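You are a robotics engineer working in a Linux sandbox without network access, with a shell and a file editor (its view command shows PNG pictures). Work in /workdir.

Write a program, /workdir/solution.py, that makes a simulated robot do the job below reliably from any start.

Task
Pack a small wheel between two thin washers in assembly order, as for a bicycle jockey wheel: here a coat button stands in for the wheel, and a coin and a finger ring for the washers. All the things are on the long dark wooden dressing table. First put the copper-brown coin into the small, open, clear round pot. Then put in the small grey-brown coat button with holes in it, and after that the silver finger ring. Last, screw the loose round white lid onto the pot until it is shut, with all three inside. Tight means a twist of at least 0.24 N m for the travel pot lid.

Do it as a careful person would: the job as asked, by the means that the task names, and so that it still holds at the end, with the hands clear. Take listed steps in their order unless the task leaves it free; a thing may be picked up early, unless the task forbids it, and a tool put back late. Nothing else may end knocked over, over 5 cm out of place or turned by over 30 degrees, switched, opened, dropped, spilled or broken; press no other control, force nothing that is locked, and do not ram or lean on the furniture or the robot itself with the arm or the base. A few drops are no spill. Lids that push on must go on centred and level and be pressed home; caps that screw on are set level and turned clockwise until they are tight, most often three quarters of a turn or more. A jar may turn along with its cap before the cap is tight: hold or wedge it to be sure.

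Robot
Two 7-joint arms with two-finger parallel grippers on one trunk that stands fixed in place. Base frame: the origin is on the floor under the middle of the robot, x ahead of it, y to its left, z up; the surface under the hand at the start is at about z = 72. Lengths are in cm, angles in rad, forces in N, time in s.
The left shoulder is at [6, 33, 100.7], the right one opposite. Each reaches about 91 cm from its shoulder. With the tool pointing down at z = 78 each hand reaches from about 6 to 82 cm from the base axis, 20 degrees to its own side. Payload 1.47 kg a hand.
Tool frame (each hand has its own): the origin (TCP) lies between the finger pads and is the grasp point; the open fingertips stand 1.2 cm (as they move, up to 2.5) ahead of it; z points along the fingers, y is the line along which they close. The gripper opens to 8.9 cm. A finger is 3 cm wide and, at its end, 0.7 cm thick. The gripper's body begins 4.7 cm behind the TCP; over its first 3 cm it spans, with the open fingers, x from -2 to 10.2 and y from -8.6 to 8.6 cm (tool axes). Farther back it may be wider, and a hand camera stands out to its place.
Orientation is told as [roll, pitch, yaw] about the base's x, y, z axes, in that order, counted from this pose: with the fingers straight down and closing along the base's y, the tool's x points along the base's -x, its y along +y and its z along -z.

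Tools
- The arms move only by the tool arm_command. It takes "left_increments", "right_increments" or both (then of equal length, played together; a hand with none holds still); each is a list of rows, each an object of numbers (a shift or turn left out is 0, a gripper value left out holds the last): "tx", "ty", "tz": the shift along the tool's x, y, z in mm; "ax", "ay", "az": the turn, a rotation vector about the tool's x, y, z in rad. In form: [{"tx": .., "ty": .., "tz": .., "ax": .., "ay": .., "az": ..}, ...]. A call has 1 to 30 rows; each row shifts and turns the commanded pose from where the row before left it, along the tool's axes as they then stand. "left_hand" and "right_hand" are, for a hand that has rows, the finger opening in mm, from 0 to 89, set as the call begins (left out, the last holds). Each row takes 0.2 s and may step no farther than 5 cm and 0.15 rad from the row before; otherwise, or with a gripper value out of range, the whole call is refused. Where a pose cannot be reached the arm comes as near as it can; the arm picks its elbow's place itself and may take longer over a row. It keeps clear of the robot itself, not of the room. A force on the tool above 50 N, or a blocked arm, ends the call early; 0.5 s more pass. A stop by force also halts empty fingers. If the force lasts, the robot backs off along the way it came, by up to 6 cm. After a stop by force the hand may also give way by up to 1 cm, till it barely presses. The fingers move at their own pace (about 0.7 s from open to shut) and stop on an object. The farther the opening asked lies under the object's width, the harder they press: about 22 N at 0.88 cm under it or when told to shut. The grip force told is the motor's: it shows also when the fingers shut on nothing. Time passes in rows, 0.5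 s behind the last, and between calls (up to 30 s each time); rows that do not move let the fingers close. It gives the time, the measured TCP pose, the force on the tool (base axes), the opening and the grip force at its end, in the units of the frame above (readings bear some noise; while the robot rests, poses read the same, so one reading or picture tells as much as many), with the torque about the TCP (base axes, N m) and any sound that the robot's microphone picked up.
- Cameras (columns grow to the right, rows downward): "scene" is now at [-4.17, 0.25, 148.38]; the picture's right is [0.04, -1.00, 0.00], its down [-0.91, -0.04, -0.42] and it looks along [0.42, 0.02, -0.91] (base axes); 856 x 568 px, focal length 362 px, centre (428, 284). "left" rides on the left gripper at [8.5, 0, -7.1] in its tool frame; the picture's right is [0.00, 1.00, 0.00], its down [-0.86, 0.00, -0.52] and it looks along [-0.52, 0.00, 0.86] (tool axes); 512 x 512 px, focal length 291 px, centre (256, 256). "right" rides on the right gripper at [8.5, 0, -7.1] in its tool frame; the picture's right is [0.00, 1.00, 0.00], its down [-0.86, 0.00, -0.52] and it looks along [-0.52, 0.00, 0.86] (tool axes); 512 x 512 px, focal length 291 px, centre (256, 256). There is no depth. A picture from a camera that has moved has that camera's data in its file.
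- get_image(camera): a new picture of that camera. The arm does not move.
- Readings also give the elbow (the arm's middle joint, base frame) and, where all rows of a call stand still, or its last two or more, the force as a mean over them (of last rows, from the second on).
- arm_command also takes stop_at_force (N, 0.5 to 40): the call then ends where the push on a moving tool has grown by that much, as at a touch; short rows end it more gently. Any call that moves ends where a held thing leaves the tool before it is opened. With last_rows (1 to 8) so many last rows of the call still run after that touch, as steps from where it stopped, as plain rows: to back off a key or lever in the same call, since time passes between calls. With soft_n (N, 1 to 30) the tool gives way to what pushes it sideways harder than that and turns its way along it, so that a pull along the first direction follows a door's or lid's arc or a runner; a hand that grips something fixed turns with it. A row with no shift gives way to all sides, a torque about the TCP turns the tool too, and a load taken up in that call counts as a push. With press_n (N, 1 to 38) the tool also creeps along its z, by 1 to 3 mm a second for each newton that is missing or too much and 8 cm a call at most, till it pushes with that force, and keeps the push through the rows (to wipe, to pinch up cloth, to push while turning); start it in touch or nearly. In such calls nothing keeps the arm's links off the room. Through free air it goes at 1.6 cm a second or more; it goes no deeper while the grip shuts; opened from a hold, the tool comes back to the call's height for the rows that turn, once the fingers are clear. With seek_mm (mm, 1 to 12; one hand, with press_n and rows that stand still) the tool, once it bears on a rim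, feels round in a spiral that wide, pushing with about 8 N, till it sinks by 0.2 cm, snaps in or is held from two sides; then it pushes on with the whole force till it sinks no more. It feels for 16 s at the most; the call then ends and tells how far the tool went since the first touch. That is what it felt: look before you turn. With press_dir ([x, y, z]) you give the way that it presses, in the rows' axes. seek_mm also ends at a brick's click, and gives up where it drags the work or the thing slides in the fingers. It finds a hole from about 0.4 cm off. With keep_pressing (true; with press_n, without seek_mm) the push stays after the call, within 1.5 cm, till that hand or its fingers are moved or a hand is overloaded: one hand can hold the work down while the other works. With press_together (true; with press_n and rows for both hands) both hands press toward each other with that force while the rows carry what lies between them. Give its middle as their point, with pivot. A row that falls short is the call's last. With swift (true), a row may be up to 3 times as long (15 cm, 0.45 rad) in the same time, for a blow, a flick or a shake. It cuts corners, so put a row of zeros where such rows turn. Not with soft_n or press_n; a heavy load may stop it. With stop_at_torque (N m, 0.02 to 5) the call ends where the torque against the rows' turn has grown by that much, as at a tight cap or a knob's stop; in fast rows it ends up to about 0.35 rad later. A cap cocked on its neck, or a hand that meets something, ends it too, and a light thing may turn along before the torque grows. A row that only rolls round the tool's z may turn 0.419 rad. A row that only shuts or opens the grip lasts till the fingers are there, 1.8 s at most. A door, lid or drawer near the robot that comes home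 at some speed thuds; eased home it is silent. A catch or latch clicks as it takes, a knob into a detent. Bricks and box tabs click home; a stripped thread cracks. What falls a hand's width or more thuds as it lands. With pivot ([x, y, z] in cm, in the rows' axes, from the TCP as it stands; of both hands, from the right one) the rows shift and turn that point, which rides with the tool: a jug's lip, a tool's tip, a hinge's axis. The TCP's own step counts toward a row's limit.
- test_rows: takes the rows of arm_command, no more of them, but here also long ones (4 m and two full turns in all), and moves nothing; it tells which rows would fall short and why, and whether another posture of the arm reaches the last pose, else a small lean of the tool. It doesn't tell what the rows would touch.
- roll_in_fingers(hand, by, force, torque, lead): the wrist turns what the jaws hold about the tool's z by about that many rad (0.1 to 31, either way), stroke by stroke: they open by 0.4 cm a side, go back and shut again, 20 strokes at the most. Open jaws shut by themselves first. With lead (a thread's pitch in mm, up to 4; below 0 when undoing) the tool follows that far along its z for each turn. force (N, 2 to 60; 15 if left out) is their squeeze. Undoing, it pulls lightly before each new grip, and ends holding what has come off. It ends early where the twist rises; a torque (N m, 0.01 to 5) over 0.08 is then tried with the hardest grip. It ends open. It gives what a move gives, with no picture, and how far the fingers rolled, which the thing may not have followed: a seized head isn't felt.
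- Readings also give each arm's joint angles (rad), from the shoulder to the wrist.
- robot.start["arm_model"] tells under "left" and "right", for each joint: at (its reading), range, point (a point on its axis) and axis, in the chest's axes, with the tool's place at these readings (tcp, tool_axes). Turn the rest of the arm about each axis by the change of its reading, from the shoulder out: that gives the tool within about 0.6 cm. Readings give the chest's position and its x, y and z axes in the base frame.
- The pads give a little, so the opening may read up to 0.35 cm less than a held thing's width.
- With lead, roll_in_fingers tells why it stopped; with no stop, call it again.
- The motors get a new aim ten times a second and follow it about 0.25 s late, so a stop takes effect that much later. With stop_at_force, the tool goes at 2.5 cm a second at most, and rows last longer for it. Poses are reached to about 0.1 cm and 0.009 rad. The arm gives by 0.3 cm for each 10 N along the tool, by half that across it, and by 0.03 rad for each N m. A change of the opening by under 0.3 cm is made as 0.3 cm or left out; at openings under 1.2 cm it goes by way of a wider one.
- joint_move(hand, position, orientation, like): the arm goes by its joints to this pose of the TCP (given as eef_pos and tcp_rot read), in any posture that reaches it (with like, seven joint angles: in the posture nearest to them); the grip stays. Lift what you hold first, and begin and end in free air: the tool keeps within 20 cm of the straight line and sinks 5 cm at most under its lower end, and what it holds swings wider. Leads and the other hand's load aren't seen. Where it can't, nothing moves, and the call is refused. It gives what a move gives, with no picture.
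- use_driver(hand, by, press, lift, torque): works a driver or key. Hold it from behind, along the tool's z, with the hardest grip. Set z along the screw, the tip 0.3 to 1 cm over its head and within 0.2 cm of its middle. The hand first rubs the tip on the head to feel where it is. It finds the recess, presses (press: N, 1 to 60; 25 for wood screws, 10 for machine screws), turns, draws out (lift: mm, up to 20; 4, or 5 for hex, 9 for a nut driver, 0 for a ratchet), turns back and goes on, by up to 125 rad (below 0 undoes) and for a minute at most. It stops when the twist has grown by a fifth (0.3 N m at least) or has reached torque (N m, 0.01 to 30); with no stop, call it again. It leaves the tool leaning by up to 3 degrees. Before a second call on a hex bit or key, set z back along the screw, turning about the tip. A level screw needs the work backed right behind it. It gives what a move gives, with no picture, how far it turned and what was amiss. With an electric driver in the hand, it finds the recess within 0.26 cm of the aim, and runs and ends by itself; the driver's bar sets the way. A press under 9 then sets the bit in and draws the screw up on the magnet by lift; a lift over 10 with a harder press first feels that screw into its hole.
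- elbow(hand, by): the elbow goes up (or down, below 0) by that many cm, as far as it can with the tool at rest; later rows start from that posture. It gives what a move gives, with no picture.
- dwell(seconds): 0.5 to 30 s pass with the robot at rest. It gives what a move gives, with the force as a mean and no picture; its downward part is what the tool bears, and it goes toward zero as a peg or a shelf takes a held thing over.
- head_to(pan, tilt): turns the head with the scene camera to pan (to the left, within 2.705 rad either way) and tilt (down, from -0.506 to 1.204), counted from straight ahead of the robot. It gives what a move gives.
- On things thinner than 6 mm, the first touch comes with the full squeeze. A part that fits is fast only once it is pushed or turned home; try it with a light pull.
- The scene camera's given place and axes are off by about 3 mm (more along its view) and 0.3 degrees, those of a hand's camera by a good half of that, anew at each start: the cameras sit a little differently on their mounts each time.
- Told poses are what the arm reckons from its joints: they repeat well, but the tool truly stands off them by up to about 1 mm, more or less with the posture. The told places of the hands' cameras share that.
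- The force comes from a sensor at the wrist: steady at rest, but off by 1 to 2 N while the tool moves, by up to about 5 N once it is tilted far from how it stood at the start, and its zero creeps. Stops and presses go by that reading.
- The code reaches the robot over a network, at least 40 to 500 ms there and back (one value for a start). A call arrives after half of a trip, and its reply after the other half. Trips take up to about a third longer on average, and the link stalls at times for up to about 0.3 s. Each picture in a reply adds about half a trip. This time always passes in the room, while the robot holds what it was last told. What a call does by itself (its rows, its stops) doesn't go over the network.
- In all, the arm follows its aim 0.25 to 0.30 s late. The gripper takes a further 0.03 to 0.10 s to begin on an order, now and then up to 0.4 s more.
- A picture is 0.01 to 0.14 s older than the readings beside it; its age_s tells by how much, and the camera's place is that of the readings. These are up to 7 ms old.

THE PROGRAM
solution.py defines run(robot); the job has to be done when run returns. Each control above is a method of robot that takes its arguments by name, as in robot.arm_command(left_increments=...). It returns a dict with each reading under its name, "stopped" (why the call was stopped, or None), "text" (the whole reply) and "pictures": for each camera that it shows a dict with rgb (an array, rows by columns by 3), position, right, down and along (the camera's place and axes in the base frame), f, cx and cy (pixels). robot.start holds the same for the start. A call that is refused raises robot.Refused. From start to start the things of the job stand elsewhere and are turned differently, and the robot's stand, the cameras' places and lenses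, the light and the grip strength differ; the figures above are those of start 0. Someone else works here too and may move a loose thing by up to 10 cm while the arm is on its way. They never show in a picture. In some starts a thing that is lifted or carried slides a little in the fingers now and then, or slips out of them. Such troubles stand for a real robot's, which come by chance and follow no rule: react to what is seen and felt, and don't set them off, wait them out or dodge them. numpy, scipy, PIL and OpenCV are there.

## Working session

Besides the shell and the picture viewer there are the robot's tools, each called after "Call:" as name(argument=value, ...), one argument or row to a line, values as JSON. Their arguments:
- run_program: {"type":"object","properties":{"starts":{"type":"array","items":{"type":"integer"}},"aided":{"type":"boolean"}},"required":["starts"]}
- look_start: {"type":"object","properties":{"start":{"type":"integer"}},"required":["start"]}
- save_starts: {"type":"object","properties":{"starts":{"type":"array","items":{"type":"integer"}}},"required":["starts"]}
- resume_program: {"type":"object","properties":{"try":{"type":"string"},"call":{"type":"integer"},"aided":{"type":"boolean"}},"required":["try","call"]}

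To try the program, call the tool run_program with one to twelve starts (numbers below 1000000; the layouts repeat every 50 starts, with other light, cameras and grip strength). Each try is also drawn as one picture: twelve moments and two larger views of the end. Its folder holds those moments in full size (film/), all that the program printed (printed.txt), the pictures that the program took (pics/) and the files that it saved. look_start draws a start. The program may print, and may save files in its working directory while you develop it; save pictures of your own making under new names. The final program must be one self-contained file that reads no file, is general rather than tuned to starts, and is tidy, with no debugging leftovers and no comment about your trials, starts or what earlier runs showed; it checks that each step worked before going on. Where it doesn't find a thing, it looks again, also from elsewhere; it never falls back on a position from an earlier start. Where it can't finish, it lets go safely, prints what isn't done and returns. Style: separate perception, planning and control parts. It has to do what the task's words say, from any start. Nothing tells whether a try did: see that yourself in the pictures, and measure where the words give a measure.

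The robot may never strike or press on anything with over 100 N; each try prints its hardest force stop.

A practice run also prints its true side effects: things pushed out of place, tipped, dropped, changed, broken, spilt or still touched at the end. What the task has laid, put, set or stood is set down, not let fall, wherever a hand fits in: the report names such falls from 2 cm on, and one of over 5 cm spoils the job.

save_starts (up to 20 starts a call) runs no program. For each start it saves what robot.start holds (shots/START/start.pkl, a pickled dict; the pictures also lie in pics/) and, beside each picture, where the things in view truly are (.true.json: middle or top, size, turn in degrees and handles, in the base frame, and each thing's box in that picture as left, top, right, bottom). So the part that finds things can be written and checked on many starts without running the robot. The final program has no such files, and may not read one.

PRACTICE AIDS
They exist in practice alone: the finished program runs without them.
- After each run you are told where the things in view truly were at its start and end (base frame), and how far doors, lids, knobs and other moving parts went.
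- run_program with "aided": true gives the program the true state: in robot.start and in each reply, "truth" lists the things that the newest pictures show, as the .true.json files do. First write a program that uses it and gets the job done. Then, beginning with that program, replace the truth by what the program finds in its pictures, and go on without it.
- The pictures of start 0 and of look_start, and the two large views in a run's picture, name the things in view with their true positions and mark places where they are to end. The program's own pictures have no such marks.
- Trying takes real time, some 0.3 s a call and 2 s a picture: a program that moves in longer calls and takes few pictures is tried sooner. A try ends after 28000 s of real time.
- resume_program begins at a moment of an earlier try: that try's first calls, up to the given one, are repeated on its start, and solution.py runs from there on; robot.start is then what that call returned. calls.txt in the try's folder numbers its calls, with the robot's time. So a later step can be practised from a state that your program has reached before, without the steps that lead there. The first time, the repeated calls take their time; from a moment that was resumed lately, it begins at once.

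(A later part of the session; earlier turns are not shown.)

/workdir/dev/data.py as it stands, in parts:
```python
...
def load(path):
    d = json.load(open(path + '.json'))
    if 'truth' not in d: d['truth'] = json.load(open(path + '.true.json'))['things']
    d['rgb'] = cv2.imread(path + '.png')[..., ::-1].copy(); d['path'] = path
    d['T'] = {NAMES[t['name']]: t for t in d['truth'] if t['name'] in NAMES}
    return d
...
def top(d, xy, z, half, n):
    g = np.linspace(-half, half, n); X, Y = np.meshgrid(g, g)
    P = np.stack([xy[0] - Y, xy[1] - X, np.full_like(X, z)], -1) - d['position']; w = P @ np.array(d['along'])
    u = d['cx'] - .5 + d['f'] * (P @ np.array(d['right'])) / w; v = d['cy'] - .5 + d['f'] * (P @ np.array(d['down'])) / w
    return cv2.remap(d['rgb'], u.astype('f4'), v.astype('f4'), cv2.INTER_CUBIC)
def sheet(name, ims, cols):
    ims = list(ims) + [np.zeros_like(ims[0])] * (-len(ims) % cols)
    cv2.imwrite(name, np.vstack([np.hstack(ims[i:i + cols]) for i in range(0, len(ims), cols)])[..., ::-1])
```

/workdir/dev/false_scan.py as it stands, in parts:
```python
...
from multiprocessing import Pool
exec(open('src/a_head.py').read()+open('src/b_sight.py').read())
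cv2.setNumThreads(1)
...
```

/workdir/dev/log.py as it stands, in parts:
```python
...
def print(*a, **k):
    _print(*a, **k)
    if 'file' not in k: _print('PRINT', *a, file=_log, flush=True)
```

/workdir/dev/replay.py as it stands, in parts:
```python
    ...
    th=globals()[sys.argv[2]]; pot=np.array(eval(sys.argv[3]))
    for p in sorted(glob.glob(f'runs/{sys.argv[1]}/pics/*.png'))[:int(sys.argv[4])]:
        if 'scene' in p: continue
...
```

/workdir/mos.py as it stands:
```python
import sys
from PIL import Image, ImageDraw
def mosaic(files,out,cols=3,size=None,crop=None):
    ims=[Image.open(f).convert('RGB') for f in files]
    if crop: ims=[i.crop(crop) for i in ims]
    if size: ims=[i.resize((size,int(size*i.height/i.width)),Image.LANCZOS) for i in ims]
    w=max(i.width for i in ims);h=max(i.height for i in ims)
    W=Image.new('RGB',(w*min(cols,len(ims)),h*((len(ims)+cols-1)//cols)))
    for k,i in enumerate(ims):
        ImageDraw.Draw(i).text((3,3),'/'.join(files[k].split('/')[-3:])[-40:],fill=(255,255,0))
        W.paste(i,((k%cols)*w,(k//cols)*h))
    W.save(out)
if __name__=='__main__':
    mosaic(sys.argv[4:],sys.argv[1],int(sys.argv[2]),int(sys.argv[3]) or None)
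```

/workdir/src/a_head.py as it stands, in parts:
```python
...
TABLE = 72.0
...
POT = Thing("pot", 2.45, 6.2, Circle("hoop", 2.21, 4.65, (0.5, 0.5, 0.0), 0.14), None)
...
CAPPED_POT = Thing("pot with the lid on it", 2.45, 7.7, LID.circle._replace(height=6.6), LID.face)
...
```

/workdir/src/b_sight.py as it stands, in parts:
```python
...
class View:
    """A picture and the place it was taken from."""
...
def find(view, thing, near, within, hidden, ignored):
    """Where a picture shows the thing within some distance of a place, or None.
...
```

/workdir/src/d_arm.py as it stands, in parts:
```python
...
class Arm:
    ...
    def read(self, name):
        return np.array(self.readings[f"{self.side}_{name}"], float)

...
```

Call:
run_program(
  starts=[84,134,127,117,160,103,107,132],
)

```text
start 84: the program ran to its end; ended at 295 s after 234 calls; force stops 0; side effects: none; picture: runs/031_start84/film.png
truly, at the start (base frame, cm): coin middle [53.8, 19.9, 72.1], turned -136.0 degrees; travel pot middle [59.1, 26.5, 75.1], turned 8.0 degrees; coat button middle [51.9, -4.1, 72.2], turned -87.0 degrees; finger ring middle [52.0, -17.0, 72.1], turned -90.0 degrees; travel pot lid middle [60.0, -8.0, 72.7], turned -90.0 degrees; toner cap middle [73.8, -21.6, 84.4], turned -40.0 degrees; coral lip tint cap middle [75.0, -13.7, 80.4], turned -78.0 degrees
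truly, at the end (base frame, cm): travel pot middle [59.2, 26.6, 75.1], turned 11.0 degrees; travel pot lid middle [59.2, 26.6, 77.8], turned 11.0 degrees; television power button middle [68.1, -58.0, 75.9], slid to -0.0 (shut 0.0, open 0.2); cotton pad box middle [64.2, -64.9, 77.5], turned -90.0 degrees; toner cap middle [73.8, -21.6, 84.4], turned -40.0 degrees; cloudy pouch middle [75.0, -47.5, 72.6]; powder compact lid middle [76.3, -33.7, 73.9], turned to -0.0 degrees (shut 0.0, open 110.0); eye cream jar lid middle [75.6, -26.3, 76.2], turned -90.0 degrees; toner bottle middle [73.8, -21.6, 79.0], turned -40.0 degrees; powder compact middle [76.4, -33.7, 72.9], turned -90.0 degrees; eye cream jar middle [75.6, -26.3, 74.5], turned -90.0 degrees; emery board middle [78.2, -38.9, 72.5], turned 0.0 degrees; television remote middle [79.5, 48.5, 72.8], turned -90.0 degrees; baby oil cap middle [82.4, -26.7, 83.7], turned -82.0 degrees; sponge middle [75.0, 60.0, 73.6]; sun cream tube middle [76.2, -18.1, 77.9], turned 105.0 degrees
truly, parts that move: channel down button slides from 0 (shut) to 2 (open) mm: -0 at the start, -0 to -0 on the way, -0 at the end; channel up button slides from 0 (shut) to 2 (open) mm: -0 at the start, -0 to -0 on the way, -0 at the end; standby button slides from 0 (shut) to 2 (open) mm: -0 at the start, -0 to -0 on the way, -0 at the end; television power button slides from 0 (shut) to 2 (open) mm: -0 at the start, -0 to -0 on the way, -0 at the end; powder compact lid turns from 0 (shut) to 110 (open) degrees: -0 at the start, -0 to -0 on the way, -0 at the end; top chest drawer slides from 0 (shut) to 328 (open) mm: 0 at the start, 0 to 0 on the way, 0 at the end; hair dryer switch slides from 0 (shut) to 14 (open) mm: -0 at the start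, -0 to -0 on the way, -0 at the end; middle chest drawer slides from 0 (shut) to 328 (open) mm: 0 at the start, 0 to 0 on the way, 0 at the end
The coin is in the pot.
The button is in the pot.
Setback in the step 'put the ring into the pot': the left arm did not arrive (stopped in row 13 (left hand): the held thing left the tool)
The ring is in the pot.
The lid is on: it went round by 248 degrees and took 0.39 N m.
The job is done.

start 134: the program ran to its end; ended at 324 s after 251 calls; force stops 0; side effects: none; picture: runs/031_start134/film.png
truly, at the start (base frame, cm): coin middle [53.8, 19.9, 72.1], turned -136.0 degrees; travel pot middle [59.1, 26.5, 75.1], turned 8.0 degrees; coat button middle [51.9, -4.1, 72.2], turned -87.0 degrees; finger ring middle [52.0, -17.0, 72.1], turned -90.0 degrees; hair dryer middle [85.8, 29.3, 75.4], turned 90.0 degrees; channel down button middle [77.5, 48.5, 73.7], slid to -0.0 (shut 0.0, open 0.2); television remote middle [79.5, 48.5, 72.8], turned -90.0 degrees; channel up button middle [81.3, 48.5, 73.7], slid to -0.0 (shut 0.0, open 0.2); hair dryer switch middle [87.6, 24.0, 76.9], slid to -0.0 (shut 0.0, open 1.4); travel pot lid middle [60.0, -8.0, 72.7], turned -90.0 degrees; standby button middle [84.8, 48.5, 73.7], slid to -0.0 (shut 0.0, open 0.2); sponge middle [75.0, 60.0, 73.6]; powder brush middle [72.3, 3.3, 73.2], turned -32.0 degrees; toner cap middle [73.8, -21.6, 84.4], turned -40.0 degrees
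truly, at the end (base frame, cm): travel pot middle [59.3, 26.4, 75.1], turned 10.0 degrees; travel pot lid middle [59.3, 26.4, 77.8], turned 10.0 degrees; television power button middle [68.1, -58.0, 75.9], slid to -0.0 (shut 0.0, open 0.2); cotton pad box middle [64.2, -64.9, 77.5], turned -90.0 degrees; toner cap middle [73.8, -21.6, 84.4], turned -40.0 degrees; cloudy pouch middle [75.0, -47.5, 72.6]; powder compact lid middle [76.3, -33.7, 73.9], turned to -0.0 degrees (shut 0.0, open 110.0); eye cream jar lid middle [75.6, -26.3, 76.2], turned -90.0 degrees; toner bottle middle [73.8, -21.6, 79.0], turned -40.0 degrees; powder compact middle [76.4, -33.7, 72.9], turned -90.0 degrees; eye cream jar middle [75.6, -26.3, 74.5], turned -90.0 degrees; channel down button middle [77.5, 48.5, 73.7], slid to -0.0 (shut 0.0, open 0.2); emery board middle [78.2, -38.9, 72.5], turned 0.0 degrees; television remote middle [79.5, 48.5, 72.8], turned -90.0 degrees; baby oil cap middle [82.4, -26.7, 83.7], turned -82.0 degrees; sponge middle [75.0, 60.0, 73.6]
truly, parts that move: channel down button slides from 0 (shut) to 2 (open) mm: -0 at the start, -0 to -0 on the way, -0 at the end; channel up button slides from 0 (shut) to 2 (open) mm: -0 at the start, -0 to -0 on the way, -0 at the end; hair dryer switch slides from 0 (shut) to 14 (open) mm: -0 at the start, -0 to -0 on the way, -0 at the end; standby button slides from 0 (shut) to 2 (open) mm: -0 at the start, -0 to -0 on the way, -0 at the end; television power button slides from 0 (shut) to 2 (open) mm: -0 at the start, -0 to -0 on the way, -0 at the end; powder compact lid turns from 0 (shut) to 110 (open) degrees: -0 at the start, -0 to -0 on the way, -0 at the end; top chest drawer slides from 0 (shut) to 328 (open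) mm: 0 at the start, 0 to 0 on the way, 0 at the end; middle chest drawer slides from 0 (shut) to 328 (open) mm: 0 at the start, 0 to 0 on the way, 0 at the end
The coin is in the pot.
Setback in the step 'put the button into the pot': the left arm did not arrive (stopped in row 10 (left hand): the held thing left the tool)
The button is in the pot.
Setback in the step 'put the ring into the pot': the fingers did not get down to the table beside the ring
The ring is in the pot.
The lid is on: it went round by 250 degrees and took 0.41 N m.
The job is done.

start 127: the program ran to its end; ended at 293 s after 212 calls; force stops 0; side effects: none; picture: runs/031_start127/film.png
truly, at the start (base frame, cm): coin middle [47.0, 18.0, 72.1], turned -90.0 degrees; travel pot middle [52.6, 24.8, 75.1], turned -162.0 degrees; coat button middle [47.1, -5.4, 72.2], turned -18.0 degrees; finger ring middle [47.0, -17.0, 72.1], turned -90.0 degrees; toner cap middle [68.8, -21.6, 84.4], turned -40.0 degrees; travel pot lid middle [55.0, -8.0, 72.7], turned -90.0 degrees; coral lip tint cap middle [70.0, -13.7, 80.4], turned -78.0 degrees; toner bottle middle [68.8, -21.6, 79.0], turned -40.0 degrees; sun cream tube middle [71.2, -18.1, 77.9], turned 105.0 degrees; hair dryer middle [80.8, 29.3, 75.4], turned 90.0 degrees; coral lip tint middle [70.0, -13.7, 75.8], turned -78.0 degrees; serum cap middle [75.7, -14.3, 81.0], turned -160.0 degrees; violet perfume cap middle [74.0, -21.3, 78.8], turned -40.0 degrees; eye cream jar lid middle [70.6, -26.3, 76.2], turned -90.0 degrees; baby oil cap middle [77.4, -26.7, 83.7], turned -82.0 degrees; powder brush middle [67.3, 3.3, 73.2], turned -32.0 degrees
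truly, at the end (base frame, cm): coin middle [52.5, 25.0, 72.5], turned -40.0 degrees; travel pot middle [52.2, 25.3, 75.1], turned -165.0 degrees; travel pot lid middle [52.2, 25.3, 77.8], turned 10.0 degrees; television power button middle [63.1, -58.0, 75.9], slid to -0.0 (shut 0.0, open 0.2); toner cap middle [68.8, -21.6, 84.4], turned -40.0 degrees; powder compact lid middle [71.3, -33.7, 73.9], turned to -0.0 degrees (shut 0.0, open 110.0); cloudy pouch middle [70.0, -47.5, 72.6]; cotton pad box middle [59.2, -64.9, 77.5], turned -90.0 degrees; eye cream jar lid middle [70.6, -26.3, 76.2], turned -90.0 degrees; powder compact middle [71.4, -33.7, 72.9], turned -90.0 degrees; toner bottle middle [68.8, -21.6, 79.0], turned -40.0 degrees; channel down button middle [72.5, 48.5, 73.7], slid to -0.0 (shut 0.0, open 0.2); eye cream jar middle [70.6, -26.3, 74.5], turned -90.0 degrees; emery board middle [73.2, -38.9, 72.5], turned 0.0 degrees; baby oil cap middle [77.4, -26.7, 83.7], turned -82.0 degrees; television remote middle [74.5, 48.5, 72.8], turned -90.0 degrees
truly, parts that move: television power button slides from 0 (shut) to 2 (open) mm: -0 at the start, -0 to -0 on the way, -0 at the end; powder compact lid turns from 0 (shut) to 110 (open) degrees: -0 at the start, -0 to -0 on the way, -0 at the end; top chest drawer slides from 0 (shut) to 328 (open) mm: 0 at the start, 0 to 0 on the way, 0 at the end; hair dryer switch slides from 0 (shut) to 14 (open) mm: -0 at the start, -0 to -0 on the way, -0 at the end; channel down button slides from 0 (shut) to 2 (open) mm: -0 at the start, -0 to -0 on the way, -0 at the end; hair mist bottle button slides from 0 (shut) to 5 (open) mm: -0 at the start, -0 to -0 on the way, -0 at the end; middle chest drawer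 slides from 0 (shut) to 328 (open) mm: 0 at the start, 0 to 0 on the way, 0 at the end; right cupboard door turns from 0 (shut) to 100 (open) degrees: 0 at the start, 0 to 0 on the way, 0 at the end
The coin is in the pot.
The button is in the pot.
The ring is in the pot.
The lid is on: it went round by 251 degrees and took 0.40 N m.
The job is done.

start 117: the program ran to its end; ended at 395 s after 241 calls; force stops 0; side effects: none; picture: runs/031_start117/film.png
truly, at the start (base frame, cm): coin middle [46.6, 14.1, 72.1], turned 61.0 degrees; travel pot middle [45.2, -17.6, 75.1], turned -77.0 degrees; coat button middle [46.9, -8.1, 72.2], turned -41.0 degrees; finger ring middle [46.2, -23.4, 72.1], turned -145.0 degrees; powder brush middle [67.3, -1.7, 73.2], turned -32.0 degrees; travel pot lid middle [55.0, -13.0, 72.7], turned -90.0 degrees; coral lip tint cap middle [70.0, -18.7, 80.4], turned -78.0 degrees; hair brush middle [73.5, -2.0, 73.2], turned -86.0 degrees; toner cap middle [68.8, -26.6, 84.4], turned -40.0 degrees; serum cap middle [75.7, -19.3, 81.0], turned -160.0 degrees; coral lip tint middle [70.0, -18.7, 75.8], turned -78.0 degrees; hair mist bottle button middle [82.4, -17.4, 83.6], slid to -0.0 (shut 0.0, open 0.5); hair mist bottle cap middle [82.4, -17.4, 83.1], turned -90.0 degrees; sun cream tube middle [71.2, -23.1, 77.9], turned 105.0 degrees; hair dryer middle [80.8, 24.3, 75.4], turned 90.0 degrees; serum bottle middle [75.7, -19.3, 77.2], turned -160.0 degrees
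truly, at the end (base frame, cm): coin middle [45.2, -18.3, 72.5], turned -53.0 degrees; travel pot middle [45.2, -17.7, 75.1], turned -76.0 degrees; coat button middle [44.1, -17.5, 72.8], turned -98.0 degrees; finger ring middle [46.5, -18.2, 72.7], turned 172.0 degrees; travel pot lid middle [45.2, -17.7, 77.8], turned 9.0 degrees; toner cap middle [68.8, -26.6, 84.4], turned -40.0 degrees; toner bottle middle [68.8, -26.6, 79.0], turned -40.0 degrees; eye cream jar lid middle [70.6, -31.3, 76.2], turned -90.0 degrees; powder compact lid middle [71.3, -38.7, 73.9], turned to -0.0 degrees (shut 0.0, open 110.0); eye cream jar middle [70.6, -31.3, 74.5], turned -90.0 degrees; powder compact middle [71.4, -38.7, 72.9], turned -90.0 degrees; television power button middle [63.1, -63.0, 75.9], slid to -0.0 (shut 0.0, open 0.2); cloudy pouch middle [70.0, -52.5, 72.6]; baby oil cap middle [77.4, -31.7, 83.7], turned -82.0 degrees; sun cream tube middle [71.2, -23.1, 77.9], turned 105.0 degrees; emery board middle [73.2, -43.9, 72.5], turned 0.0 degrees
truly, parts that move: hair mist bottle button slides from 0 (shut) to 5 (open) mm: -0 at the start, -0 to -0 on the way, -0 at the end; channel up button slides from 0 (shut) to 2 (open) mm: -0 at the start, -0 to -0 on the way, -0 at the end; standby button slides from 0 (shut) to 2 (open) mm: -0 at the start, -0 to -0 on the way, -0 at the end; hair dryer switch slides from 0 (shut) to 14 (open) mm: -0 at the start, -0 to -0 on the way, -0 at the end; powder compact lid turns from 0 (shut) to 110 (open) degrees: -0 at the start, -0 to -0 on the way, -0 at the end; television power button slides from 0 (shut) to 2 (open) mm: -0 at the start, -0 to -0 on the way, -0 at the end; top chest drawer slides from 0 (shut) to 328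 (open) mm: 0 at the start, 0 to 0 on the way, 0 at the end; channel down button slides from 0 (shut) to 2 (open) mm: -0 at the start, -0 to -0 on the way, -0 at the end
The coin is in the pot.
The button is in the pot.
Setback in the step 'put the ring into the pot': the fingers have missed the ring
Setback in the step 'put the ring into the pot': the ring is 7.4 cm from where it was
The ring is in the pot.
The lid is on: it went round by 251 degrees and took 0.39 N m.
The job is done.

start 160: the program ran to its end; ended at 310 s after 226 calls; force stops 0; side effects: none; picture: runs/031_start160/film.png
truly, at the start (base frame, cm): coin middle [47.3, 12.3, 72.1], turned 23.0 degrees; travel pot middle [44.2, -11.9, 75.1], turned -70.0 degrees; coat button middle [49.6, -8.8, 72.2], turned 97.0 degrees; finger ring middle [47.8, -23.7, 72.1], turned -137.0 degrees; powder brush middle [67.3, -1.7, 73.2], turned -32.0 degrees; toner cap middle [68.8, -26.6, 84.4], turned -40.0 degrees; travel pot lid middle [55.0, -13.0, 72.7], turned -90.0 degrees; hair dryer middle [80.8, 24.3, 75.4], turned 90.0 degrees; hair brush middle [73.5, -2.0, 73.2], turned -86.0 degrees; coral lip tint cap middle [70.0, -18.7, 80.4], turned -78.0 degrees; toner bottle middle [68.8, -26.6, 79.0], turned -40.0 degrees; hair dryer switch middle [82.6, 19.0, 76.9], slid to -0.0 (shut 0.0, open 1.4); eye cream jar lid middle [70.6, -31.3, 76.2], turned -90.0 degrees; serum cap middle [75.7, -19.3, 81.0], turned -160.0 degrees; coral lip tint middle [70.0, -18.7, 75.8], turned -78.0 degrees; baby oil cap middle [77.4, -31.7, 83.7], turned -82.0 degrees
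truly, at the end (base frame, cm): coin middle [44.0, -12.6, 72.5], turned 60.0 degrees; travel pot middle [44.1, -11.8, 75.1], turned -74.0 degrees; toner cap middle [68.8, -26.6, 84.4], turned -40.0 degrees; toner bottle middle [68.8, -26.6, 79.0], turned -40.0 degrees; eye cream jar lid middle [70.6, -31.3, 76.2], turned -90.0 degrees; powder compact lid middle [71.3, -38.7, 73.9], turned to -0.0 degrees (shut 0.0, open 110.0); travel pot lid middle [44.1, -11.8, 77.8], turned 4.0 degrees; eye cream jar middle [70.6, -31.3, 74.5], turned -90.0 degrees; powder compact middle [71.4, -38.7, 72.9], turned -90.0 degrees; channel down button middle [72.5, 43.5, 73.7], slid to -0.0 (shut 0.0, open 0.2); television power button middle [63.1, -63.0, 75.9], slid to -0.0 (shut 0.0, open 0.2); cloudy pouch middle [70.0, -52.5, 72.6]; baby oil cap middle [77.4, -31.7, 83.7], turned -82.0 degrees; sun cream tube middle [71.2, -23.1, 77.9], turned 105.0 degrees; emery board middle [73.2, -43.9, 72.5], turned 0.0 degrees; violet perfume cap middle [74.0, -26.3, 78.8], turned -40.0 degrees
truly, parts that move: hair dryer switch slides from 0 (shut) to 14 (open) mm: -0 at the start, -0 to -0 on the way, -0 at the end; channel down button slides from 0 (shut) to 2 (open) mm: -0 at the start, -0 to -0 on the way, -0 at the end; channel up button slides from 0 (shut) to 2 (open) mm: -0 at the start, -0 to -0 on the way, -0 at the end; standby button slides from 0 (shut) to 2 (open) mm: -0 at the start, -0 to -0 on the way, -0 at the end; powder compact lid turns from 0 (shut) to 110 (open) degrees: -0 at the start, -0 to -0 on the way, -0 at the end; television power button slides from 0 (shut) to 2 (open) mm: -0 at the start, -0 to -0 on the way, -0 at the end; top chest drawer slides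 from 0 (shut) to 328 (open) mm: 0 at the start, 0 to 0 on the way, 0 at the end; hair mist bottle button slides from 0 (shut) to 5 (open) mm: -0 at the start, -0 to -0 on the way, -0 at the end
The coin is in the pot.
Setback in the step 'put the button into the pot': the left arm refused: it found no way there; nothing moved
The button is in the pot.
The ring is in the pot.
The lid is on: it went round by 251 degrees and took 0.39 N m.
The job is done.

start 103: the program ran to its end; ended at 309 s after 224 calls; force stops 0; side effects: none; picture: runs/031_start103/film.png
truly, at the start (base frame, cm): coin middle [51.2, 18.8, 72.1], turned 21.0 degrees; travel pot middle [65.0, 9.7, 75.1], turned -92.0 degrees; coat button middle [54.5, -4.8, 72.2], turned 35.0 degrees; finger ring middle [52.0, -17.0, 72.1], turned -90.0 degrees; toner cap middle [73.8, -21.6, 84.4], turned -40.0 degrees; travel pot lid middle [60.0, -8.0, 72.7], turned -90.0 degrees; coral lip tint cap middle [75.0, -13.7, 80.4], turned -78.0 degrees; toner bottle middle [73.8, -21.6, 79.0], turned -40.0 degrees; sun cream tube middle [76.2, -18.1, 77.9], turned 105.0 degrees; coral lip tint middle [75.0, -13.7, 75.8], turned -78.0 degrees; serum cap middle [80.7, -14.3, 81.0], turned -160.0 degrees; violet perfume cap middle [79.0, -21.3, 78.8], turned -40.0 degrees; eye cream jar lid middle [75.6, -26.3, 76.2], turned -90.0 degrees; powder brush middle [72.3, 3.3, 73.2], turned -32.0 degrees; baby oil cap middle [82.4, -26.7, 83.7], turned -82.0 degrees; sun cream tube cap middle [76.2, -18.1, 73.3], turned 105.0 degrees
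truly, at the end (base frame, cm): travel pot middle [65.0, 9.8, 75.1], turned -90.0 degrees; television power button middle [68.1, -58.0, 75.9], slid to -0.0 (shut 0.0, open 0.2); toner cap middle [73.8, -21.6, 84.4], turned -40.0 degrees; cotton pad box middle [64.2, -64.9, 77.5], turned -90.0 degrees; cloudy pouch middle [75.0, -47.5, 72.6]; powder compact lid middle [76.3, -33.7, 73.9], turned to -0.0 degrees (shut 0.0, open 110.0); eye cream jar lid middle [75.6, -26.3, 76.2], turned -90.0 degrees; toner bottle middle [73.8, -21.6, 79.0], turned -40.0 degrees; powder compact middle [76.4, -33.7, 72.9], turned -90.0 degrees; eye cream jar middle [75.6, -26.3, 74.5], turned -90.0 degrees; emery board middle [78.2, -38.9, 72.5], turned 0.0 degrees; travel pot lid middle [65.0, 9.8, 77.8], turned 4.0 degrees; baby oil cap middle [82.4, -26.7, 83.7], turned -82.0 degrees; television remote middle [79.5, 48.5, 72.8], turned -90.0 degrees; sponge middle [75.0, 60.0, 73.6]; sun cream tube middle [76.2, -18.1, 77.9], turned 105.0 degrees
truly, parts that move: television power button slides from 0 (shut) to 2 (open) mm: -0 at the start, -0 to -0 on the way, -0 at the end; powder compact lid turns from 0 (shut) to 110 (open) degrees: -0 at the start, -0 to -0 on the way, -0 at the end; top chest drawer slides from 0 (shut) to 328 (open) mm: 0 at the start, 0 to 0 on the way, 0 at the end; hair mist bottle button slides from 0 (shut) to 5 (open) mm: -0 at the start, -0 to -0 on the way, -0 at the end; hair dryer switch slides from 0 (shut) to 14 (open) mm: -0 at the start, -0 to -0 on the way, -0 at the end
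The coin is in the pot.
The button is in the pot.
Setback in the step 'put the ring into the pot': the fingers have missed the ring
Setback in the step 'put the ring into the pot': the ring is 9.6 cm from where it was
The ring is in the pot.
The lid is on: it went round by 250 degrees and took 0.39 N m.
The job is done.

start 107: the program ran to its end; ended at 273 s after 203 calls; force stops 0; side effects: none; picture: runs/031_start107/film.png
truly, at the start (base frame, cm): coin middle [53.8, 19.6, 72.1], turned -153.0 degrees; travel pot middle [54.2, 28.0, 75.1], turned -53.0 degrees; coat button middle [50.2, -6.4, 72.2], turned 76.0 degrees; finger ring middle [52.0, -17.0, 72.1], turned -90.0 degrees; travel pot lid middle [60.0, -8.0, 72.7], turned -90.0 degrees; toner cap middle [73.8, -21.6, 84.4], turned -40.0 degrees; coral lip tint cap middle [75.0, -13.7, 80.4], turned -78.0 degrees; toner bottle middle [73.8, -21.6, 79.0], turned -40.0 degrees; sun cream tube middle [76.2, -18.1, 77.9], turned 105.0 degrees; coral lip tint middle [75.0, -13.7, 75.8], turned -78.0 degrees; serum cap middle [80.7, -14.3, 81.0], turned -160.0 degrees; powder brush middle [72.3, 3.3, 73.2], turned -32.0 degrees; violet perfume cap middle [79.0, -21.3, 78.8], turned -40.0 degrees; eye cream jar lid middle [75.6, -26.3, 76.2], turned -90.0 degrees; sun cream tube cap middle [76.2, -18.1, 73.3], turned 105.0 degrees; eye cream jar middle [75.6, -26.3, 74.5], turned -90.0 degrees
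truly, at the end (base frame, cm): coin middle [54.9, 27.6, 72.5], turned -95.0 degrees; travel pot middle [54.3, 27.8, 75.1], turned -52.0 degrees; coat button middle [53.7, 28.6, 72.7], turned -126.0 degrees; travel pot lid middle [54.3, 27.8, 77.8], turned 7.0 degrees; television power button middle [68.1, -58.0, 75.9], slid to -0.0 (shut 0.0, open 0.2); toner cap middle [73.8, -21.6, 84.4], turned -40.0 degrees; cotton pad box middle [64.2, -64.9, 77.5], turned -90.0 degrees; cloudy pouch middle [75.0, -47.5, 72.6]; powder compact lid middle [76.4, -33.7, 73.9], turned to -0.0 degrees (shut 0.0, open 110.0); eye cream jar lid middle [75.6, -26.3, 76.2], turned -90.0 degrees; toner bottle middle [73.8, -21.6, 79.0], turned -40.0 degrees; powder compact middle [76.4, -33.7, 72.9], turned -90.0 degrees; eye cream jar middle [75.6, -26.3, 74.5], turned -90.0 degrees; channel down button middle [77.5, 48.5, 73.7], slid to -0.0 (shut 0.0, open 0.2); emery board middle [78.2, -38.9, 72.5], turned 0.0 degrees; baby oil cap middle [82.4, -26.7, 83.7], turned -82.0 degrees
truly, parts that move: channel down button slides from 0 (shut) to 2 (open) mm: -0 at the start, -0 to -0 on the way, -0 at the end; channel up button slides from 0 (shut) to 2 (open) mm: -0 at the start, -0 to -0 on the way, -0 at the end; powder compact lid turns from 0 (shut) to 110 (open) degrees: -0 at the start, -0 to -0 on the way, -0 at the end; top chest drawer slides from 0 (shut) to 328 (open) mm: 0 at the start, 0 to 0 on the way, 0 at the end; hair dryer switch slides from 0 (shut) to 14 (open) mm: -0 at the start, -0 to -0 on the way, -0 at the end; hair mist bottle button slides from 0 (shut) to 5 (open) mm: -0 at the start, -0 to -0 on the way, -0 at the end; middle chest drawer slides from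 0 (shut) to 328 (open) mm: 0 at the start, 0 to 0 on the way, 0 at the end; television power button slides from 0 (shut) to 2 (open) mm: -0 at the start, -0 to -0 on the way, -0 at the end
The coin is in the pot.
The button is in the pot.
The ring is in the pot.
The lid is on: it went round by 250 degrees and took 0.41 N m.
The job is done.

start 132: the program ran to its end; ended at 351 s after 240 calls; force stops 0; side effects: none; picture: runs/031_start132/film.png
truly, at the start (base frame, cm): coin middle [57.0, 21.1, 72.1], turned 72.0 degrees; travel pot middle [65.7, 23.2, 75.1], turned 115.0 degrees; coat button middle [55.0, 0.0, 72.2], turned -90.0 degrees; finger ring middle [57.0, -13.8, 72.1], turned -164.0 degrees; travel pot lid middle [65.0, -3.0, 72.7], turned -90.0 degrees
truly, at the end (base frame, cm): travel pot middle [65.7, 23.1, 75.1], turned 103.0 degrees; travel pot lid middle [65.7, 23.1, 77.8], turned 8.0 degrees; baby shoe middle [59.1, -66.2, 77.4]; cotton pad box middle [69.2, -59.9, 77.5], turned -90.0 degrees; television power button middle [73.1, -53.0, 75.9], slid to -0.0 (shut 0.0, open 0.2); plastic basket middle [56.0, -71.7, 77.4], turned -103.0 degrees; cloudy pouch middle [80.0, -42.5, 72.6]; toner cap middle [78.8, -16.6, 84.4], turned -40.0 degrees; powder compact lid middle [81.4, -28.7, 73.9], turned to -0.0 degrees (shut 0.0, open 110.0); eye cream jar lid middle [80.6, -21.3, 76.2], turned -90.0 degrees; emery board middle [83.2, -33.9, 72.5], turned 0.0 degrees; toner bottle middle [78.8, -16.6, 79.0], turned -40.0 degrees; eye cream jar middle [80.6, -21.3, 74.5], turned -90.0 degrees; hair dryer middle [90.8, 34.3, 75.4], turned 90.0 degrees
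truly, parts that move: television power button slides from 0 (shut) to 2 (open) mm: -0 at the start, -0 to -0 on the way, -0 at the end; powder compact lid turns from 0 (shut) to 110 (open) degrees: -0 at the start, -0 to -0 on the way, -0 at the end; top chest drawer slides from 0 (shut) to 328 (open) mm: 0 at the start, 0 to 0 on the way, 0 at the end; hair dryer switch slides from 0 (shut) to 14 (open) mm: -0 at the start, -0 to -0 on the way, -0 at the end; middle chest drawer slides from 0 (shut) to 328 (open) mm: 0 at the start, 0 to 0 on the way, 0 at the end; lotion pump slides from 0 (shut) to 14 (open) mm: -0 at the start, -0 to -0 on the way, -0 at the end
The coin is in the pot.
The button is in the pot.
Setback in the step 'put the ring into the pot': the left arm did not arrive (stopped in row 18 (left hand): the held thing left the tool)
The ring is in the pot.
The lid is on: it went round by 249 degrees and took 0.39 N m.
The job is done.
```

```bash
cd /workdir && cat > dev/contents.py <<'EOF'
# for unaided tries: the last near look into the open pot (before the lid goes on), and the last look at the closed pot
import sys,glob,json,warnings; sys.path.insert(0,'dev'); warnings.simplefilter('ignore')
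from data import *
exec(open('src/a_head.py').read()+open('src/b_sight.py').read())
def loadp(p):
    d=json.load(open(p[:-4]+'.json')); d['rgb']=cv2.imread(p)[...,::-1].copy(); return d
ims=[]
for r in sorted(glob.glob(f'runs/{sys.argv[1]}_*')):
    ps=[p for p in sorted(glob.glob(r+'/pics/*.png')) if 'scene' not in p]
    got=[]
    for p in ps[::-1]:
        d=loadp(p); v=View(d)
        if v.origin[2]>96.5 or d['along'][2]>-0.9: continue
        q=find(v,POT if got else CAPPED_POT,v.origin,2.5,.2,[])
        if q is not None:
            im=top(d,q,TABLE+(0.6 if got else 6.6),3.0 if got else 6,250); cv2.putText(im,r.split('start')[1]+' '+os.path.basename(p)[:3],(3,16),0,.55,(255,255,0),1); got.append(im)
            if len(got)==2: break
    ims+=got[::-1]+[np.zeros((250,250,3),'u1')]*(2-len(got))
sheet('/tmp/contents.png',ims,6)
EOF
python3 dev/contents.py 031; head -c 1500 runs/031_start117/calls.txt; ls runs/031_start117/pics | tr '\n' ' '
```

```text
1 3.7 s joint_move
2 7.4 s joint_move
3 9.2 s joint_move
4 10.8 s arm_command
5 11.2 s get_image
6 14.2 s joint_move
7 16.6 s joint_move
8 18.9 s arm_command
9 19.4 s get_image
10 21.4 s joint_move
11 23.5 s joint_move
12 25.3 s arm_command
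13 25.7 s get_image
14 28.2 s joint_move
15 30.2 s joint_move
16 31.3 s arm_command
17 31.7 s get_image
18 34.0 s joint_move
19 36.7 s joint_move
20 38.6 s arm_command
21 39.1 s get_image
22 42.1 s joint_move
23 44.0 s joint_move
24 45.1 s arm_command
25 45.5 s get_image
26 48.1 s joint_move
27 50.5 s joint_move
28 51.6 s arm_command
29 52.0 s get_image
30 54.2 s joint_move
31 55.4 s arm_command
32 55.8 s get_image
33 57.4 s arm_command
34 57.7 s get_image
35 59.2 s arm_command
36 61.9 s joint_move
37 62.9 s arm_command
38 63.3 s get_image
39 65.0 s arm_command
40 65.4 s get_image
41 66.0 s test_rows
42 67.4 s arm_command
43 71.2 s arm_command
44 73.7 s arm_command
45 74.8 s arm_command
46 76.3 s arm_command
47 80.2 s arm_command
48 80.6 s get_image
49 82.7 s arm_command
50 83.8 s arm_command
51 84.2 s get_image
52 85.8 s arm_command
53 87.3 s arm_command
54 90.3 s joint_move
55 91.6 s arm_command
56 92.0 s get_image
57 93.6 s arm_command
58 94.0 s get_image
59 95.8 s arm_command
60 98.5 s joint_move
61 99.6 s arm_command
62 100.1 s get_image
63 101.6 s arm_command
64 102.0 s get_image
65 103.6 s arm_command
66 106.1 s joint_move
67 107.2 s arm_command
68 107.6 s get_image
69 109.5 s arm_command
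70 110.0 s get_image
71 110.7 s test_rows
72000_left.json 000_left.png 000_right.json 000_right.png 000_scene.json 000_scene.png 006_right.json 006_right.png 011_left.json 011_left.png 017_right.json 017_right.png 022_left.json 022_left.png 027_right.json 027_right.png 032_left.json 032_left.png 037_right.json 037_right.png 041_right.json 041_right.png 043_right.json 043_right.png 048_right.json 048_right.png 051_right.json 051_right.png 061_right.json 061_right.png 065_right.json 065_right.png 071_right.json 071_right.png 073_right.json 073_right.png 078_right.json 078_right.png 081_right.json 081_right.png 086_right.json 086_right.png 088_right.json 088_right.png 098_right.json 098_right.png 101_right.json 101_right.png 107_right.json 107_right.png 110_right.json 110_right.png 114_right.json 114_right.png 116_right.json 116_right.png 121_right.json 121_right.png 123_right.json 123_right.png 138_right.json 138_right.png 140_right.json 140_right.png 144_right.json 144_right.png 149_right.json 149_right.png 151_right.json 151_right.png 156_right.json 156_right.png 158_right.json 158_right.png 167_right.json 167_right.png 171_right.json 171_right.png 176_right.json 176_right.png 178_right.json 178_right.png 183_right.json 183_right.png 185_right.json 185_right.png 189_right.json 189_right.png 191_right.json 191_right.png 202_left.json 202_left.png 204_left.json 204_left.png 208_left.json 208_left.png 211_left.json 211_left.png 277_left.json 277_left.png 279_left.json 279_left.png 
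```

View /tmp/contents.png

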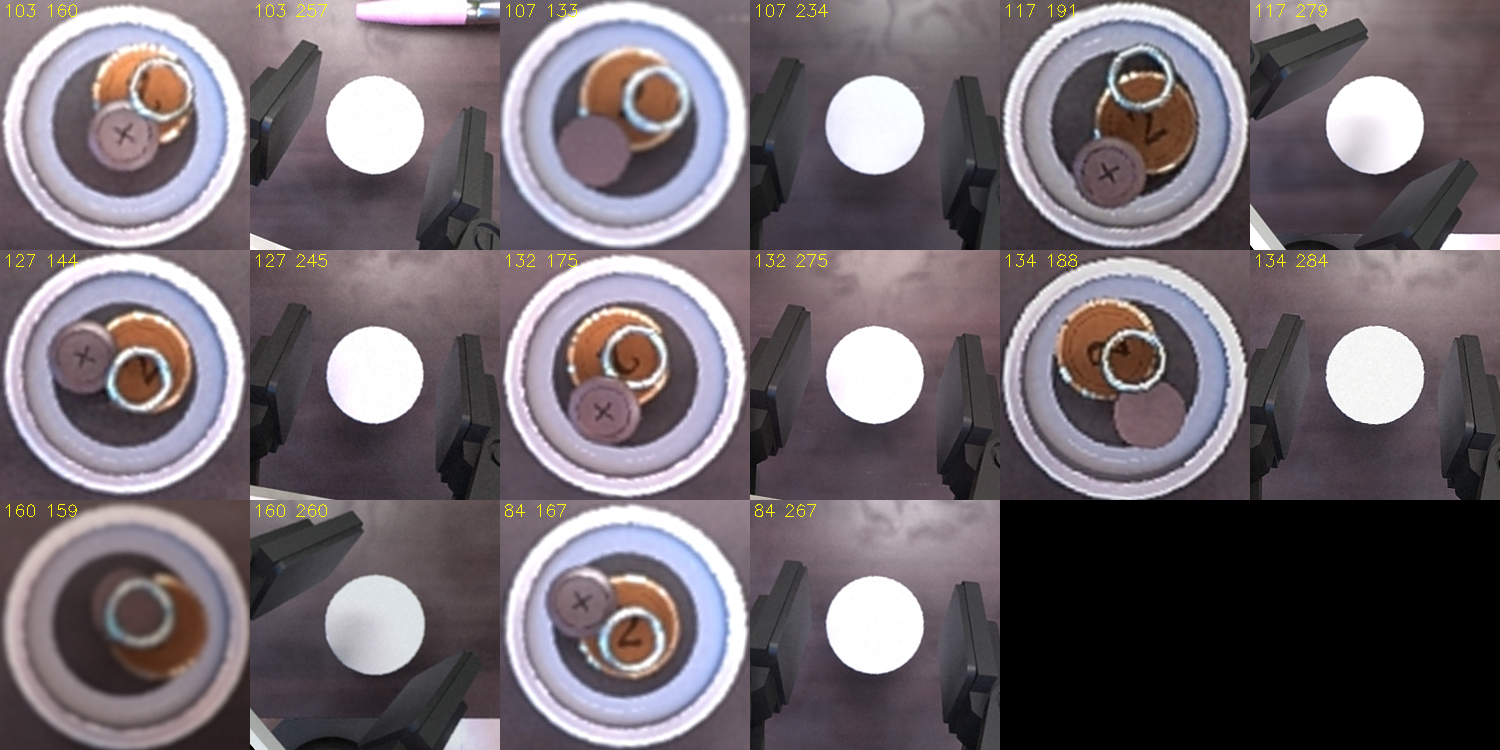

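```bash
cd /workdir && grep -l "missed the ring\|get down to the table" runs/02[1-8]*/log.txt; for f in $(grep -l "missed the ring" runs/02[2368]*/log.txt | head -4); do echo == $f; grep -n -B9 -A14 "missed the ring" $f | grep -v "saw\|PIC\|CAMERA" | cut -c1-170 | head -20; done; python3 mos.py /tmp/m.png 3 512 runs/031_start117/pics/{123,138,144}_right.png $(ls runs/031_start134/pics/*.png | sed -n '34,36p'); ls runs/031_start134/pics/*.png | sed 's/.*\///' | tr '\n' ' '
```

```text
runs/022_start21/log.txt
runs/022_start25/log.txt
runs/022_start35/log.txt
runs/023_start28/log.txt
runs/026_start54/log.txt
runs/028_start77/log.txt
runs/028_start81/log.txt
runs/028_start83/log.txt
== runs/022_start21/log.txt
233-149 deliver<pack l test_rows 6  [57.43, -14.08, 81.88] g4.96 F[-0.3, 0.1, -0.2] M0.02  every row is in reach
234-    GRASP [57.33, -14.04, 74.82] 0.01 [0.766, 0.709, -0.023, 1.916, 0.012, -0.284, 0.016]
235-151 pinch<_pinch2 l arm_comma 1 {'left_hand': 13.0} [57.32, -14.04, 81.83] g1.24 F[-0.4, 0.1, -0.2] M0.02  
236-   TRUTH ring [58.6, -13.8, 72.1] -> [59.2, -21.9, 72.1] tilt 0
237-154 pinch<_pinch2 l arm_comma 14 {'stop_at_force': 5} [57.36, -14.01, 75.37] g1.24 F[-0.4, 0.1, -0.4] M0.02  
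238-157 pinch<_pinch2 l arm_comma 10 {'stop_at_force': 2} [57.36, -14.03, 74.84] g1.24 F[-0.6, 0.2, 0.2] M0.04 stopped in row 8 (left hand): the force on the tool changed
239-158 pinch<_pinch2 l arm_comma 1  [57.36, -14.03, 74.84] g1.24 F[-1.1, 0.4, 1.6] M0.05  
240-159 pinch<_pinch2 l arm_comma 1 {'left_hand': 0.0} [57.38, -13.97, 74.78] g0.0 F[-0.1, 0.9, 1.5] M0.05  
241:PRINT Setback in the step 'put the ring into the pot': the fingers have missed the ring
242-161 withdraw l arm_comma 4  [57.27, -14.01, 89.97] g0.0 F[-0.6, 0.1, -0.2] M0.04  
243-    PLAN_PINCH ('left', np.float64(2.013858394388406), np.float64(4.120694359067723))
244-163 line_up<inspect_pot l joint_mov   [69.02, 26.99, 92.01] g0.0 F[-0.1, 0.8, -0.1] M-0.08  
245-164 line_up<inspect_pot l arm_comma 1 {'left_hand': 50.0} [69.08, 26.9, 91.97] g5.0 F[-0.6, 0.8, -0.1] M-0.07  
246-164 observe<line_up l get_image   [69.08, 26.9, 91.97] g5.0 F[-0.6, 0.8, -0.1] M-0.07  
250-166 line_up<inspect_pot l arm_comma 2  [69.09, 26.96, 84.29] g5.0 F[-0.4, 0.8, 0.0] M-0.09  
251-166 observe<line_up l get_image   [69.09, 26.96, 84.29] g5.0 F[-0.4, 0.8, 0.0] M-0.09  
255-167 line_up<deliver l arm_comma 2  [69.06, 26.99, 89.87] g5.0 F[-0.6, 1.0, -0.2] M-0.1  
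== runs/022_start25/log.txt
200-106 deliver<pack r test_rows 5  [46.65, -18.09, 81.79] g5.0 F[1.5, 1.1, 0.5] M-0.04  every row is in reach
201-    GRASP [46.58, -18.21, 74.82] 0.02 [-0.066, 0.278, 0.431, 2.885, 0.093, -0.799, -0.161]
202-108 pinch<_pinch2 r arm_comma 1 {'right_hand': 13.0} [46.58, -18.16, 81.76] g1.28 F[1.2, 1.0, 0.3] M-0.05  
203-   TRUTH ring [47.0, -17.0, 72.1] -> [40.4, -10.9, 72.1] tilt 0
204-112 pinch<_pinch2 r arm_comma 14 {'stop_at_force': 5} [46.6, -18.16, 75.34] g1.28 F[0.8, 1.0, 0.5] M-0.07  
205-114 pinch<_pinch2 r arm_comma 10 {'stop_at_force': 2} [46.59, -18.11, 74.84] g1.28 F[1.2, 0.7, 0.6] M-0.03 stopped in row 7 (right hand): the force on the tool change
206-115 pinch<_pinch2 r arm_comma 1  [46.59, -18.11, 74.83] g1.28 F[0.8, 0.5, 3.2] M-0.04  
207-116 pinch<_pinch2 r arm_comma 1 {'right_hand': 0.0} [46.56, -18.17, 74.74] g0.0 F[1.8, 1.6, 2.0] M-0.05  
208:PRINT Setback in the step 'put the ring into the pot': the fingers have missed the ring
209-118 withdraw r arm_comma 4  [46.56, -18.26, 89.96] g0.0 F[0.9, 1.2, 0.6] M-0.09  
210-    PLAN_PINCH ('left', np.float64(2.2564906559566285), np.float64(5.987644884666562))
211-120 call_on<inspect_pot r joint_mov   [46.03, -39.98, 92.01] g0.0 F[1.0, 0.4, -0.5] M-0.05  
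212-121 line_up<inspect_pot l joint_mov   [45.82, 13.86, 92.02] g5.04 F[0.3, 0.3, 0.0] M-0.06  
213-122 line_up<inspect_pot l arm_comma 1 {'left_hand': 50.0} [45.83, 13.87, 92.0] g5.04 F[0.1, 0.2, 0.1] M-0.03  
214-122 observe<line_up l get_image   [45.83, 13.87, 92.0] g5.04 F[0.1, 0.2, 0.1] M-0.03  
220-PRINT Setback in the step 'put the ring into the pot': the ring is 9.0 cm from where it was
221-    PLAN_PINCH ('left', np.float64(2.2285040282765753), np.float64(11.02340297369555))
222-123 line_up<inspect_pot l joint_mov   [45.83, 13.87, 92.01] g5.04 F[0.2, 0.2, -0.1] M-0.02  
== runs/022_start35/log.txt
225-156 deliver<pack l test_rows 7  [56.08, -8.07, 81.8] g5.02 F[0.0, 0.1, -0.8] M0.0  every row is in reach
226-    GRASP [55.97, -8.08, 74.82] -0.39 [-0.075, 0.775, 0.829, 2.072, 0.34, -0.213, -1.047]
227-158 pinch<_pinch2 l arm_comma 1 {'left_hand': 13.0} [56.0, -8.04, 81.79] g1.33 F[0.0, 0.1, -0.8] M0.0  
228-   TRUTH ring [57.2, -8.4, 72.1] -> [57.6, -1.7, 72.1] tilt 0
229-162 pinch<_pinch2 l arm_comma 14 {'stop_at_force': 5} [55.99, -8.04, 75.35] g1.33 F[-0.2, 0.1, -0.6] M0.02  
230-164 pinch<_pinch2 l arm_comma 10 {'stop_at_force': 2} [55.98, -8.07, 74.81] g1.29 F[0.0, 0.2, -0.4] M0.0 stopped in row 8 (left hand): the force on the tool changed b
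231-166 pinch<_pinch2 l arm_comma 1  [55.98, -8.08, 74.81] g1.33 F[-0.4, 0.3, 1.4] M0.0  
232-167 pinch<_pinch2 l arm_comma 1 {'left_hand': 0.0} [55.97, -8.05, 74.77] g0.0 F[-1.2, -0.3, 1.0] M0.01  
233:PRINT Setback in the step 'put the ring into the pot': the fingers have missed the ring
234-169 withdraw l arm_comma 4  [55.94, -7.99, 90.07] g0.0 F[-0.1, 0.0, -0.9] M0.0  
235-    PLAN_PINCH ('left', np.float64(2.863101150577939), np.float64(5.796240115398733))
236-171 line_up<inspect_pot l joint_mov   [72.53, 23.16, 92.02] g0.0 F[0.0, 0.7, -0.8] M-0.05  
237-173 line_up<inspect_pot l arm_comma 1 {'left_hand': 50.0} [72.5, 23.05, 92.03] g5.02 F[-0.2, 0.2, -0.7] M-0.03  
238-173 observe<line_up l get_image   [72.5, 23.05, 92.03] g5.02 F[-0.2, 0.2, -0.7] M-0.03  
242-175 line_up<inspect_pot l arm_comma 2  [72.68, 23.04, 84.48] g5.02 F[-0.1, 0.3, -0.6] M-0.03  
243-175 observe<line_up l get_image   [72.68, 23.04, 84.48] g5.02 F[-0.1, 0.3, -0.6] M-0.03  
247-176 line_up<deliver l arm_comma 2  [72.52, 23.03, 89.97] g5.02 F[-0.2, 0.3, -1.1] M-0.03  
--
288-197 deliver<pack l test_rows 5  [56.58, -2.27, 81.79] g5.02 F[-0.4, 0.3, -0.6] M-0.01  every row is in reach
289-    GRASP [56.54, -2.28, 74.82] 0.21 [1.091, 0.595, -0.422, 2.232, 0.195, -0.396, 0.222]
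== runs/023_start28/log.txt
172-92 deliver<pack l test_rows 6  [55.89, -12.11, 81.9] g4.96 F[-0.8, 1.1, -2.7] M-0.04  every row is in reach
173-    GRASP [55.82, -12.14, 74.82] 0.02 [0.728, 0.654, 0.04, 2.021, 0.14, -0.339, -0.117]
174-93 pinch<_pinch2 l arm_comma 1 {'left_hand': 13.0} [55.84, -12.05, 81.81] g1.25 F[-0.5, 1.0, -2.6] M-0.06  
175-97 pinch<_pinch2 l arm_comma 14 {'stop_at_force': 5} [55.86, -12.17, 75.41] g1.25 F[-1.3, 0.8, -2.9] M0.03  
176-99 pinch<_pinch2 l arm_comma 10 {'stop_at_force': 2} [55.85, -12.13, 74.81] g1.25 F[-0.7, 0.8, -2.0] M-0.03 stopped in row 8 (left hand): the force on the tool change
177-100 pinch<_pinch2 l arm_comma 1  [55.85, -12.13, 74.81] g1.25 F[-1.4, 1.4, -0.5] M-0.02  
178-101 pinch<_pinch2 l arm_comma 1 {'left_hand': 0.0} [55.93, -12.11, 74.97] g0.0 F[-1.0, 1.7, 1.7] M-0.04  
179:PRINT Setback in the step 'put the ring into the pot': the fingers have missed the ring
180-102 withdraw l arm_comma 4  [55.84, -12.11, 83.48] g0.0 F[-0.6, 1.0, -2.8] M-0.04 stopped in row 3 (left hand): the held thing left the tool; the commanded p 
181-PRINT Setback in letting go: the left arm did not arrive (stopped in row 3 (left hand): the held thing left the tool)
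182-    PLAN_PINCH ('left', np.float64(2.0200913134797114), np.float64(4.9127892888113145))
183-104 line_up<inspect_pot l arm_comma 2  [55.83, -12.08, 90.02] g0.0 F[-0.7, 1.0, -2.7] M-0.03  
184-106 line_up<inspect_pot l joint_mov   [67.09, 24.06, 92.01] g0.0 F[-0.8, -0.2, -2.1] M0.02  
185-107 line_up<inspect_pot l arm_comma 1 {'left_hand': 50.0} [67.14, 24.08, 92.0] g5.06 F[-0.6, 0.2, -2.2] M-0.01  
186-107 observe<line_up l get_image   [67.14, 24.08, 92.0] g5.06 F[-0.6, 0.2, -2.2] M-0.01  
190-108 line_up<inspect_pot l arm_comma 2  [67.2, 23.99, 84.32] g5.06 F[-0.4, 0.3, -1.8] M-0.04  
191-108 observe<line_up l get_image   [67.2, 23.99, 84.32] g5.06 F[-0.4, 0.3, -1.8] M-0.04  
000_left.png 000_right.png 000_scene.png 006_right.png 011_left.png 014_left.png 017_left.png 021_left.png 023_left.png 033_left.png 037_left.png 043_left.png 045_left.png 050_left.png 052_left.png 057_left.png 059_left.png 074_left.png 076_left.png 081_left.png 083_left.png 088_left.png 090_left.png 095_left.png 097_left.png 107_left.png 110_left.png 116_left.png 118_left.png 122_left.png 125_left.png 129_left.png 132_left.png 144_left.png 146_left.png 150_left.png 152_left.png 162_left.png 165_left.png 171_left.png 173_left.png 178_right.png 180_right.png 186_left.png 188_left.png 204_right.png 206_right.png 210_right.png 213_right.png 282_left.png 284_left.png 
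```

```bash
cd /workdir && grep -n -i -B4 -A6 "refus" runs/031_start160/calls.txt | head -30; grep -c "no way there" runs/02*/log.txt | grep -v ":0"; python3 mos.py /tmp/m.png 3 512 runs/031_start134/pics/{129,132,144,150,152}_left.png; python3 - <<'EOF'
import json,glob,numpy as np
for p in sorted(glob.glob('/workdir/runs/031_start160/pics/*.json'))[3:34]:
    d=json.load(open(p)); print(p[-16:-5].split('/')[-1],np.round(d['position'],0),np.round(np.arctan2(d['right'][1],d['right'][0]),2),end=' | ')
EOF
```

```text
006_right [ 55. -12. 102.] -1.17 | 011_left [ 55.  14. 102.] -1.94 | 016_right [ 45.  -1. 102.] -0.88 | 021_left [ 68.  21. 102.] -1.76 | 026_right [ 65.  -3. 102.] -1.11 | 031_left [ 46.  21. 102.] -1.86 | 036_right [ 47. -21. 102.] -1.29 | 041_left [ 44. -12. 103.] -2.44 | 043_left [ 44. -12.  95.] -2.44 | 048_left [ 47.  12. 103.] -2.04 | 050_left [48. 12. 93.] -2.04 | 060_left [45. -6. 87.] 3.05 | 063_left [ 44. -12.  92.] 3.05 | 069_left [ 44. -12. 103.] -2.44 | 072_left [ 44. -12.  95.] -2.44 | 076_left [ 44. -12. 103.] -2.44 | 078_left [ 44. -12.  95.] -2.44 | 083_left [ 50.  -9. 103.] -2.93 | 086_left [50. -9. 93.] -2.93 | 096_left [47. -7. 87.] 2.65 | 099_left [ 44. -12.  92.] 2.65 | 108_left [ 44. -12. 103.] -2.44 | 110_left [ 44. -12.  95.] -2.44 | 116_right [ 44. -12. 103.] -1.07 | 118_right [ 44. -12.  95.] -1.07 | 123_right [ 48. -25. 103.] -1.35 | 125_right [ 48. -24.  93.] -1.35 | 135_right [ 45. -18.  87.] -0.06 | 138_right [ 45. -12.  92.] -0.06 | 144_right [ 44. -12. 103.] -1.07 | 146_right [ 44. -12.  95.] -1.07 | 
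```

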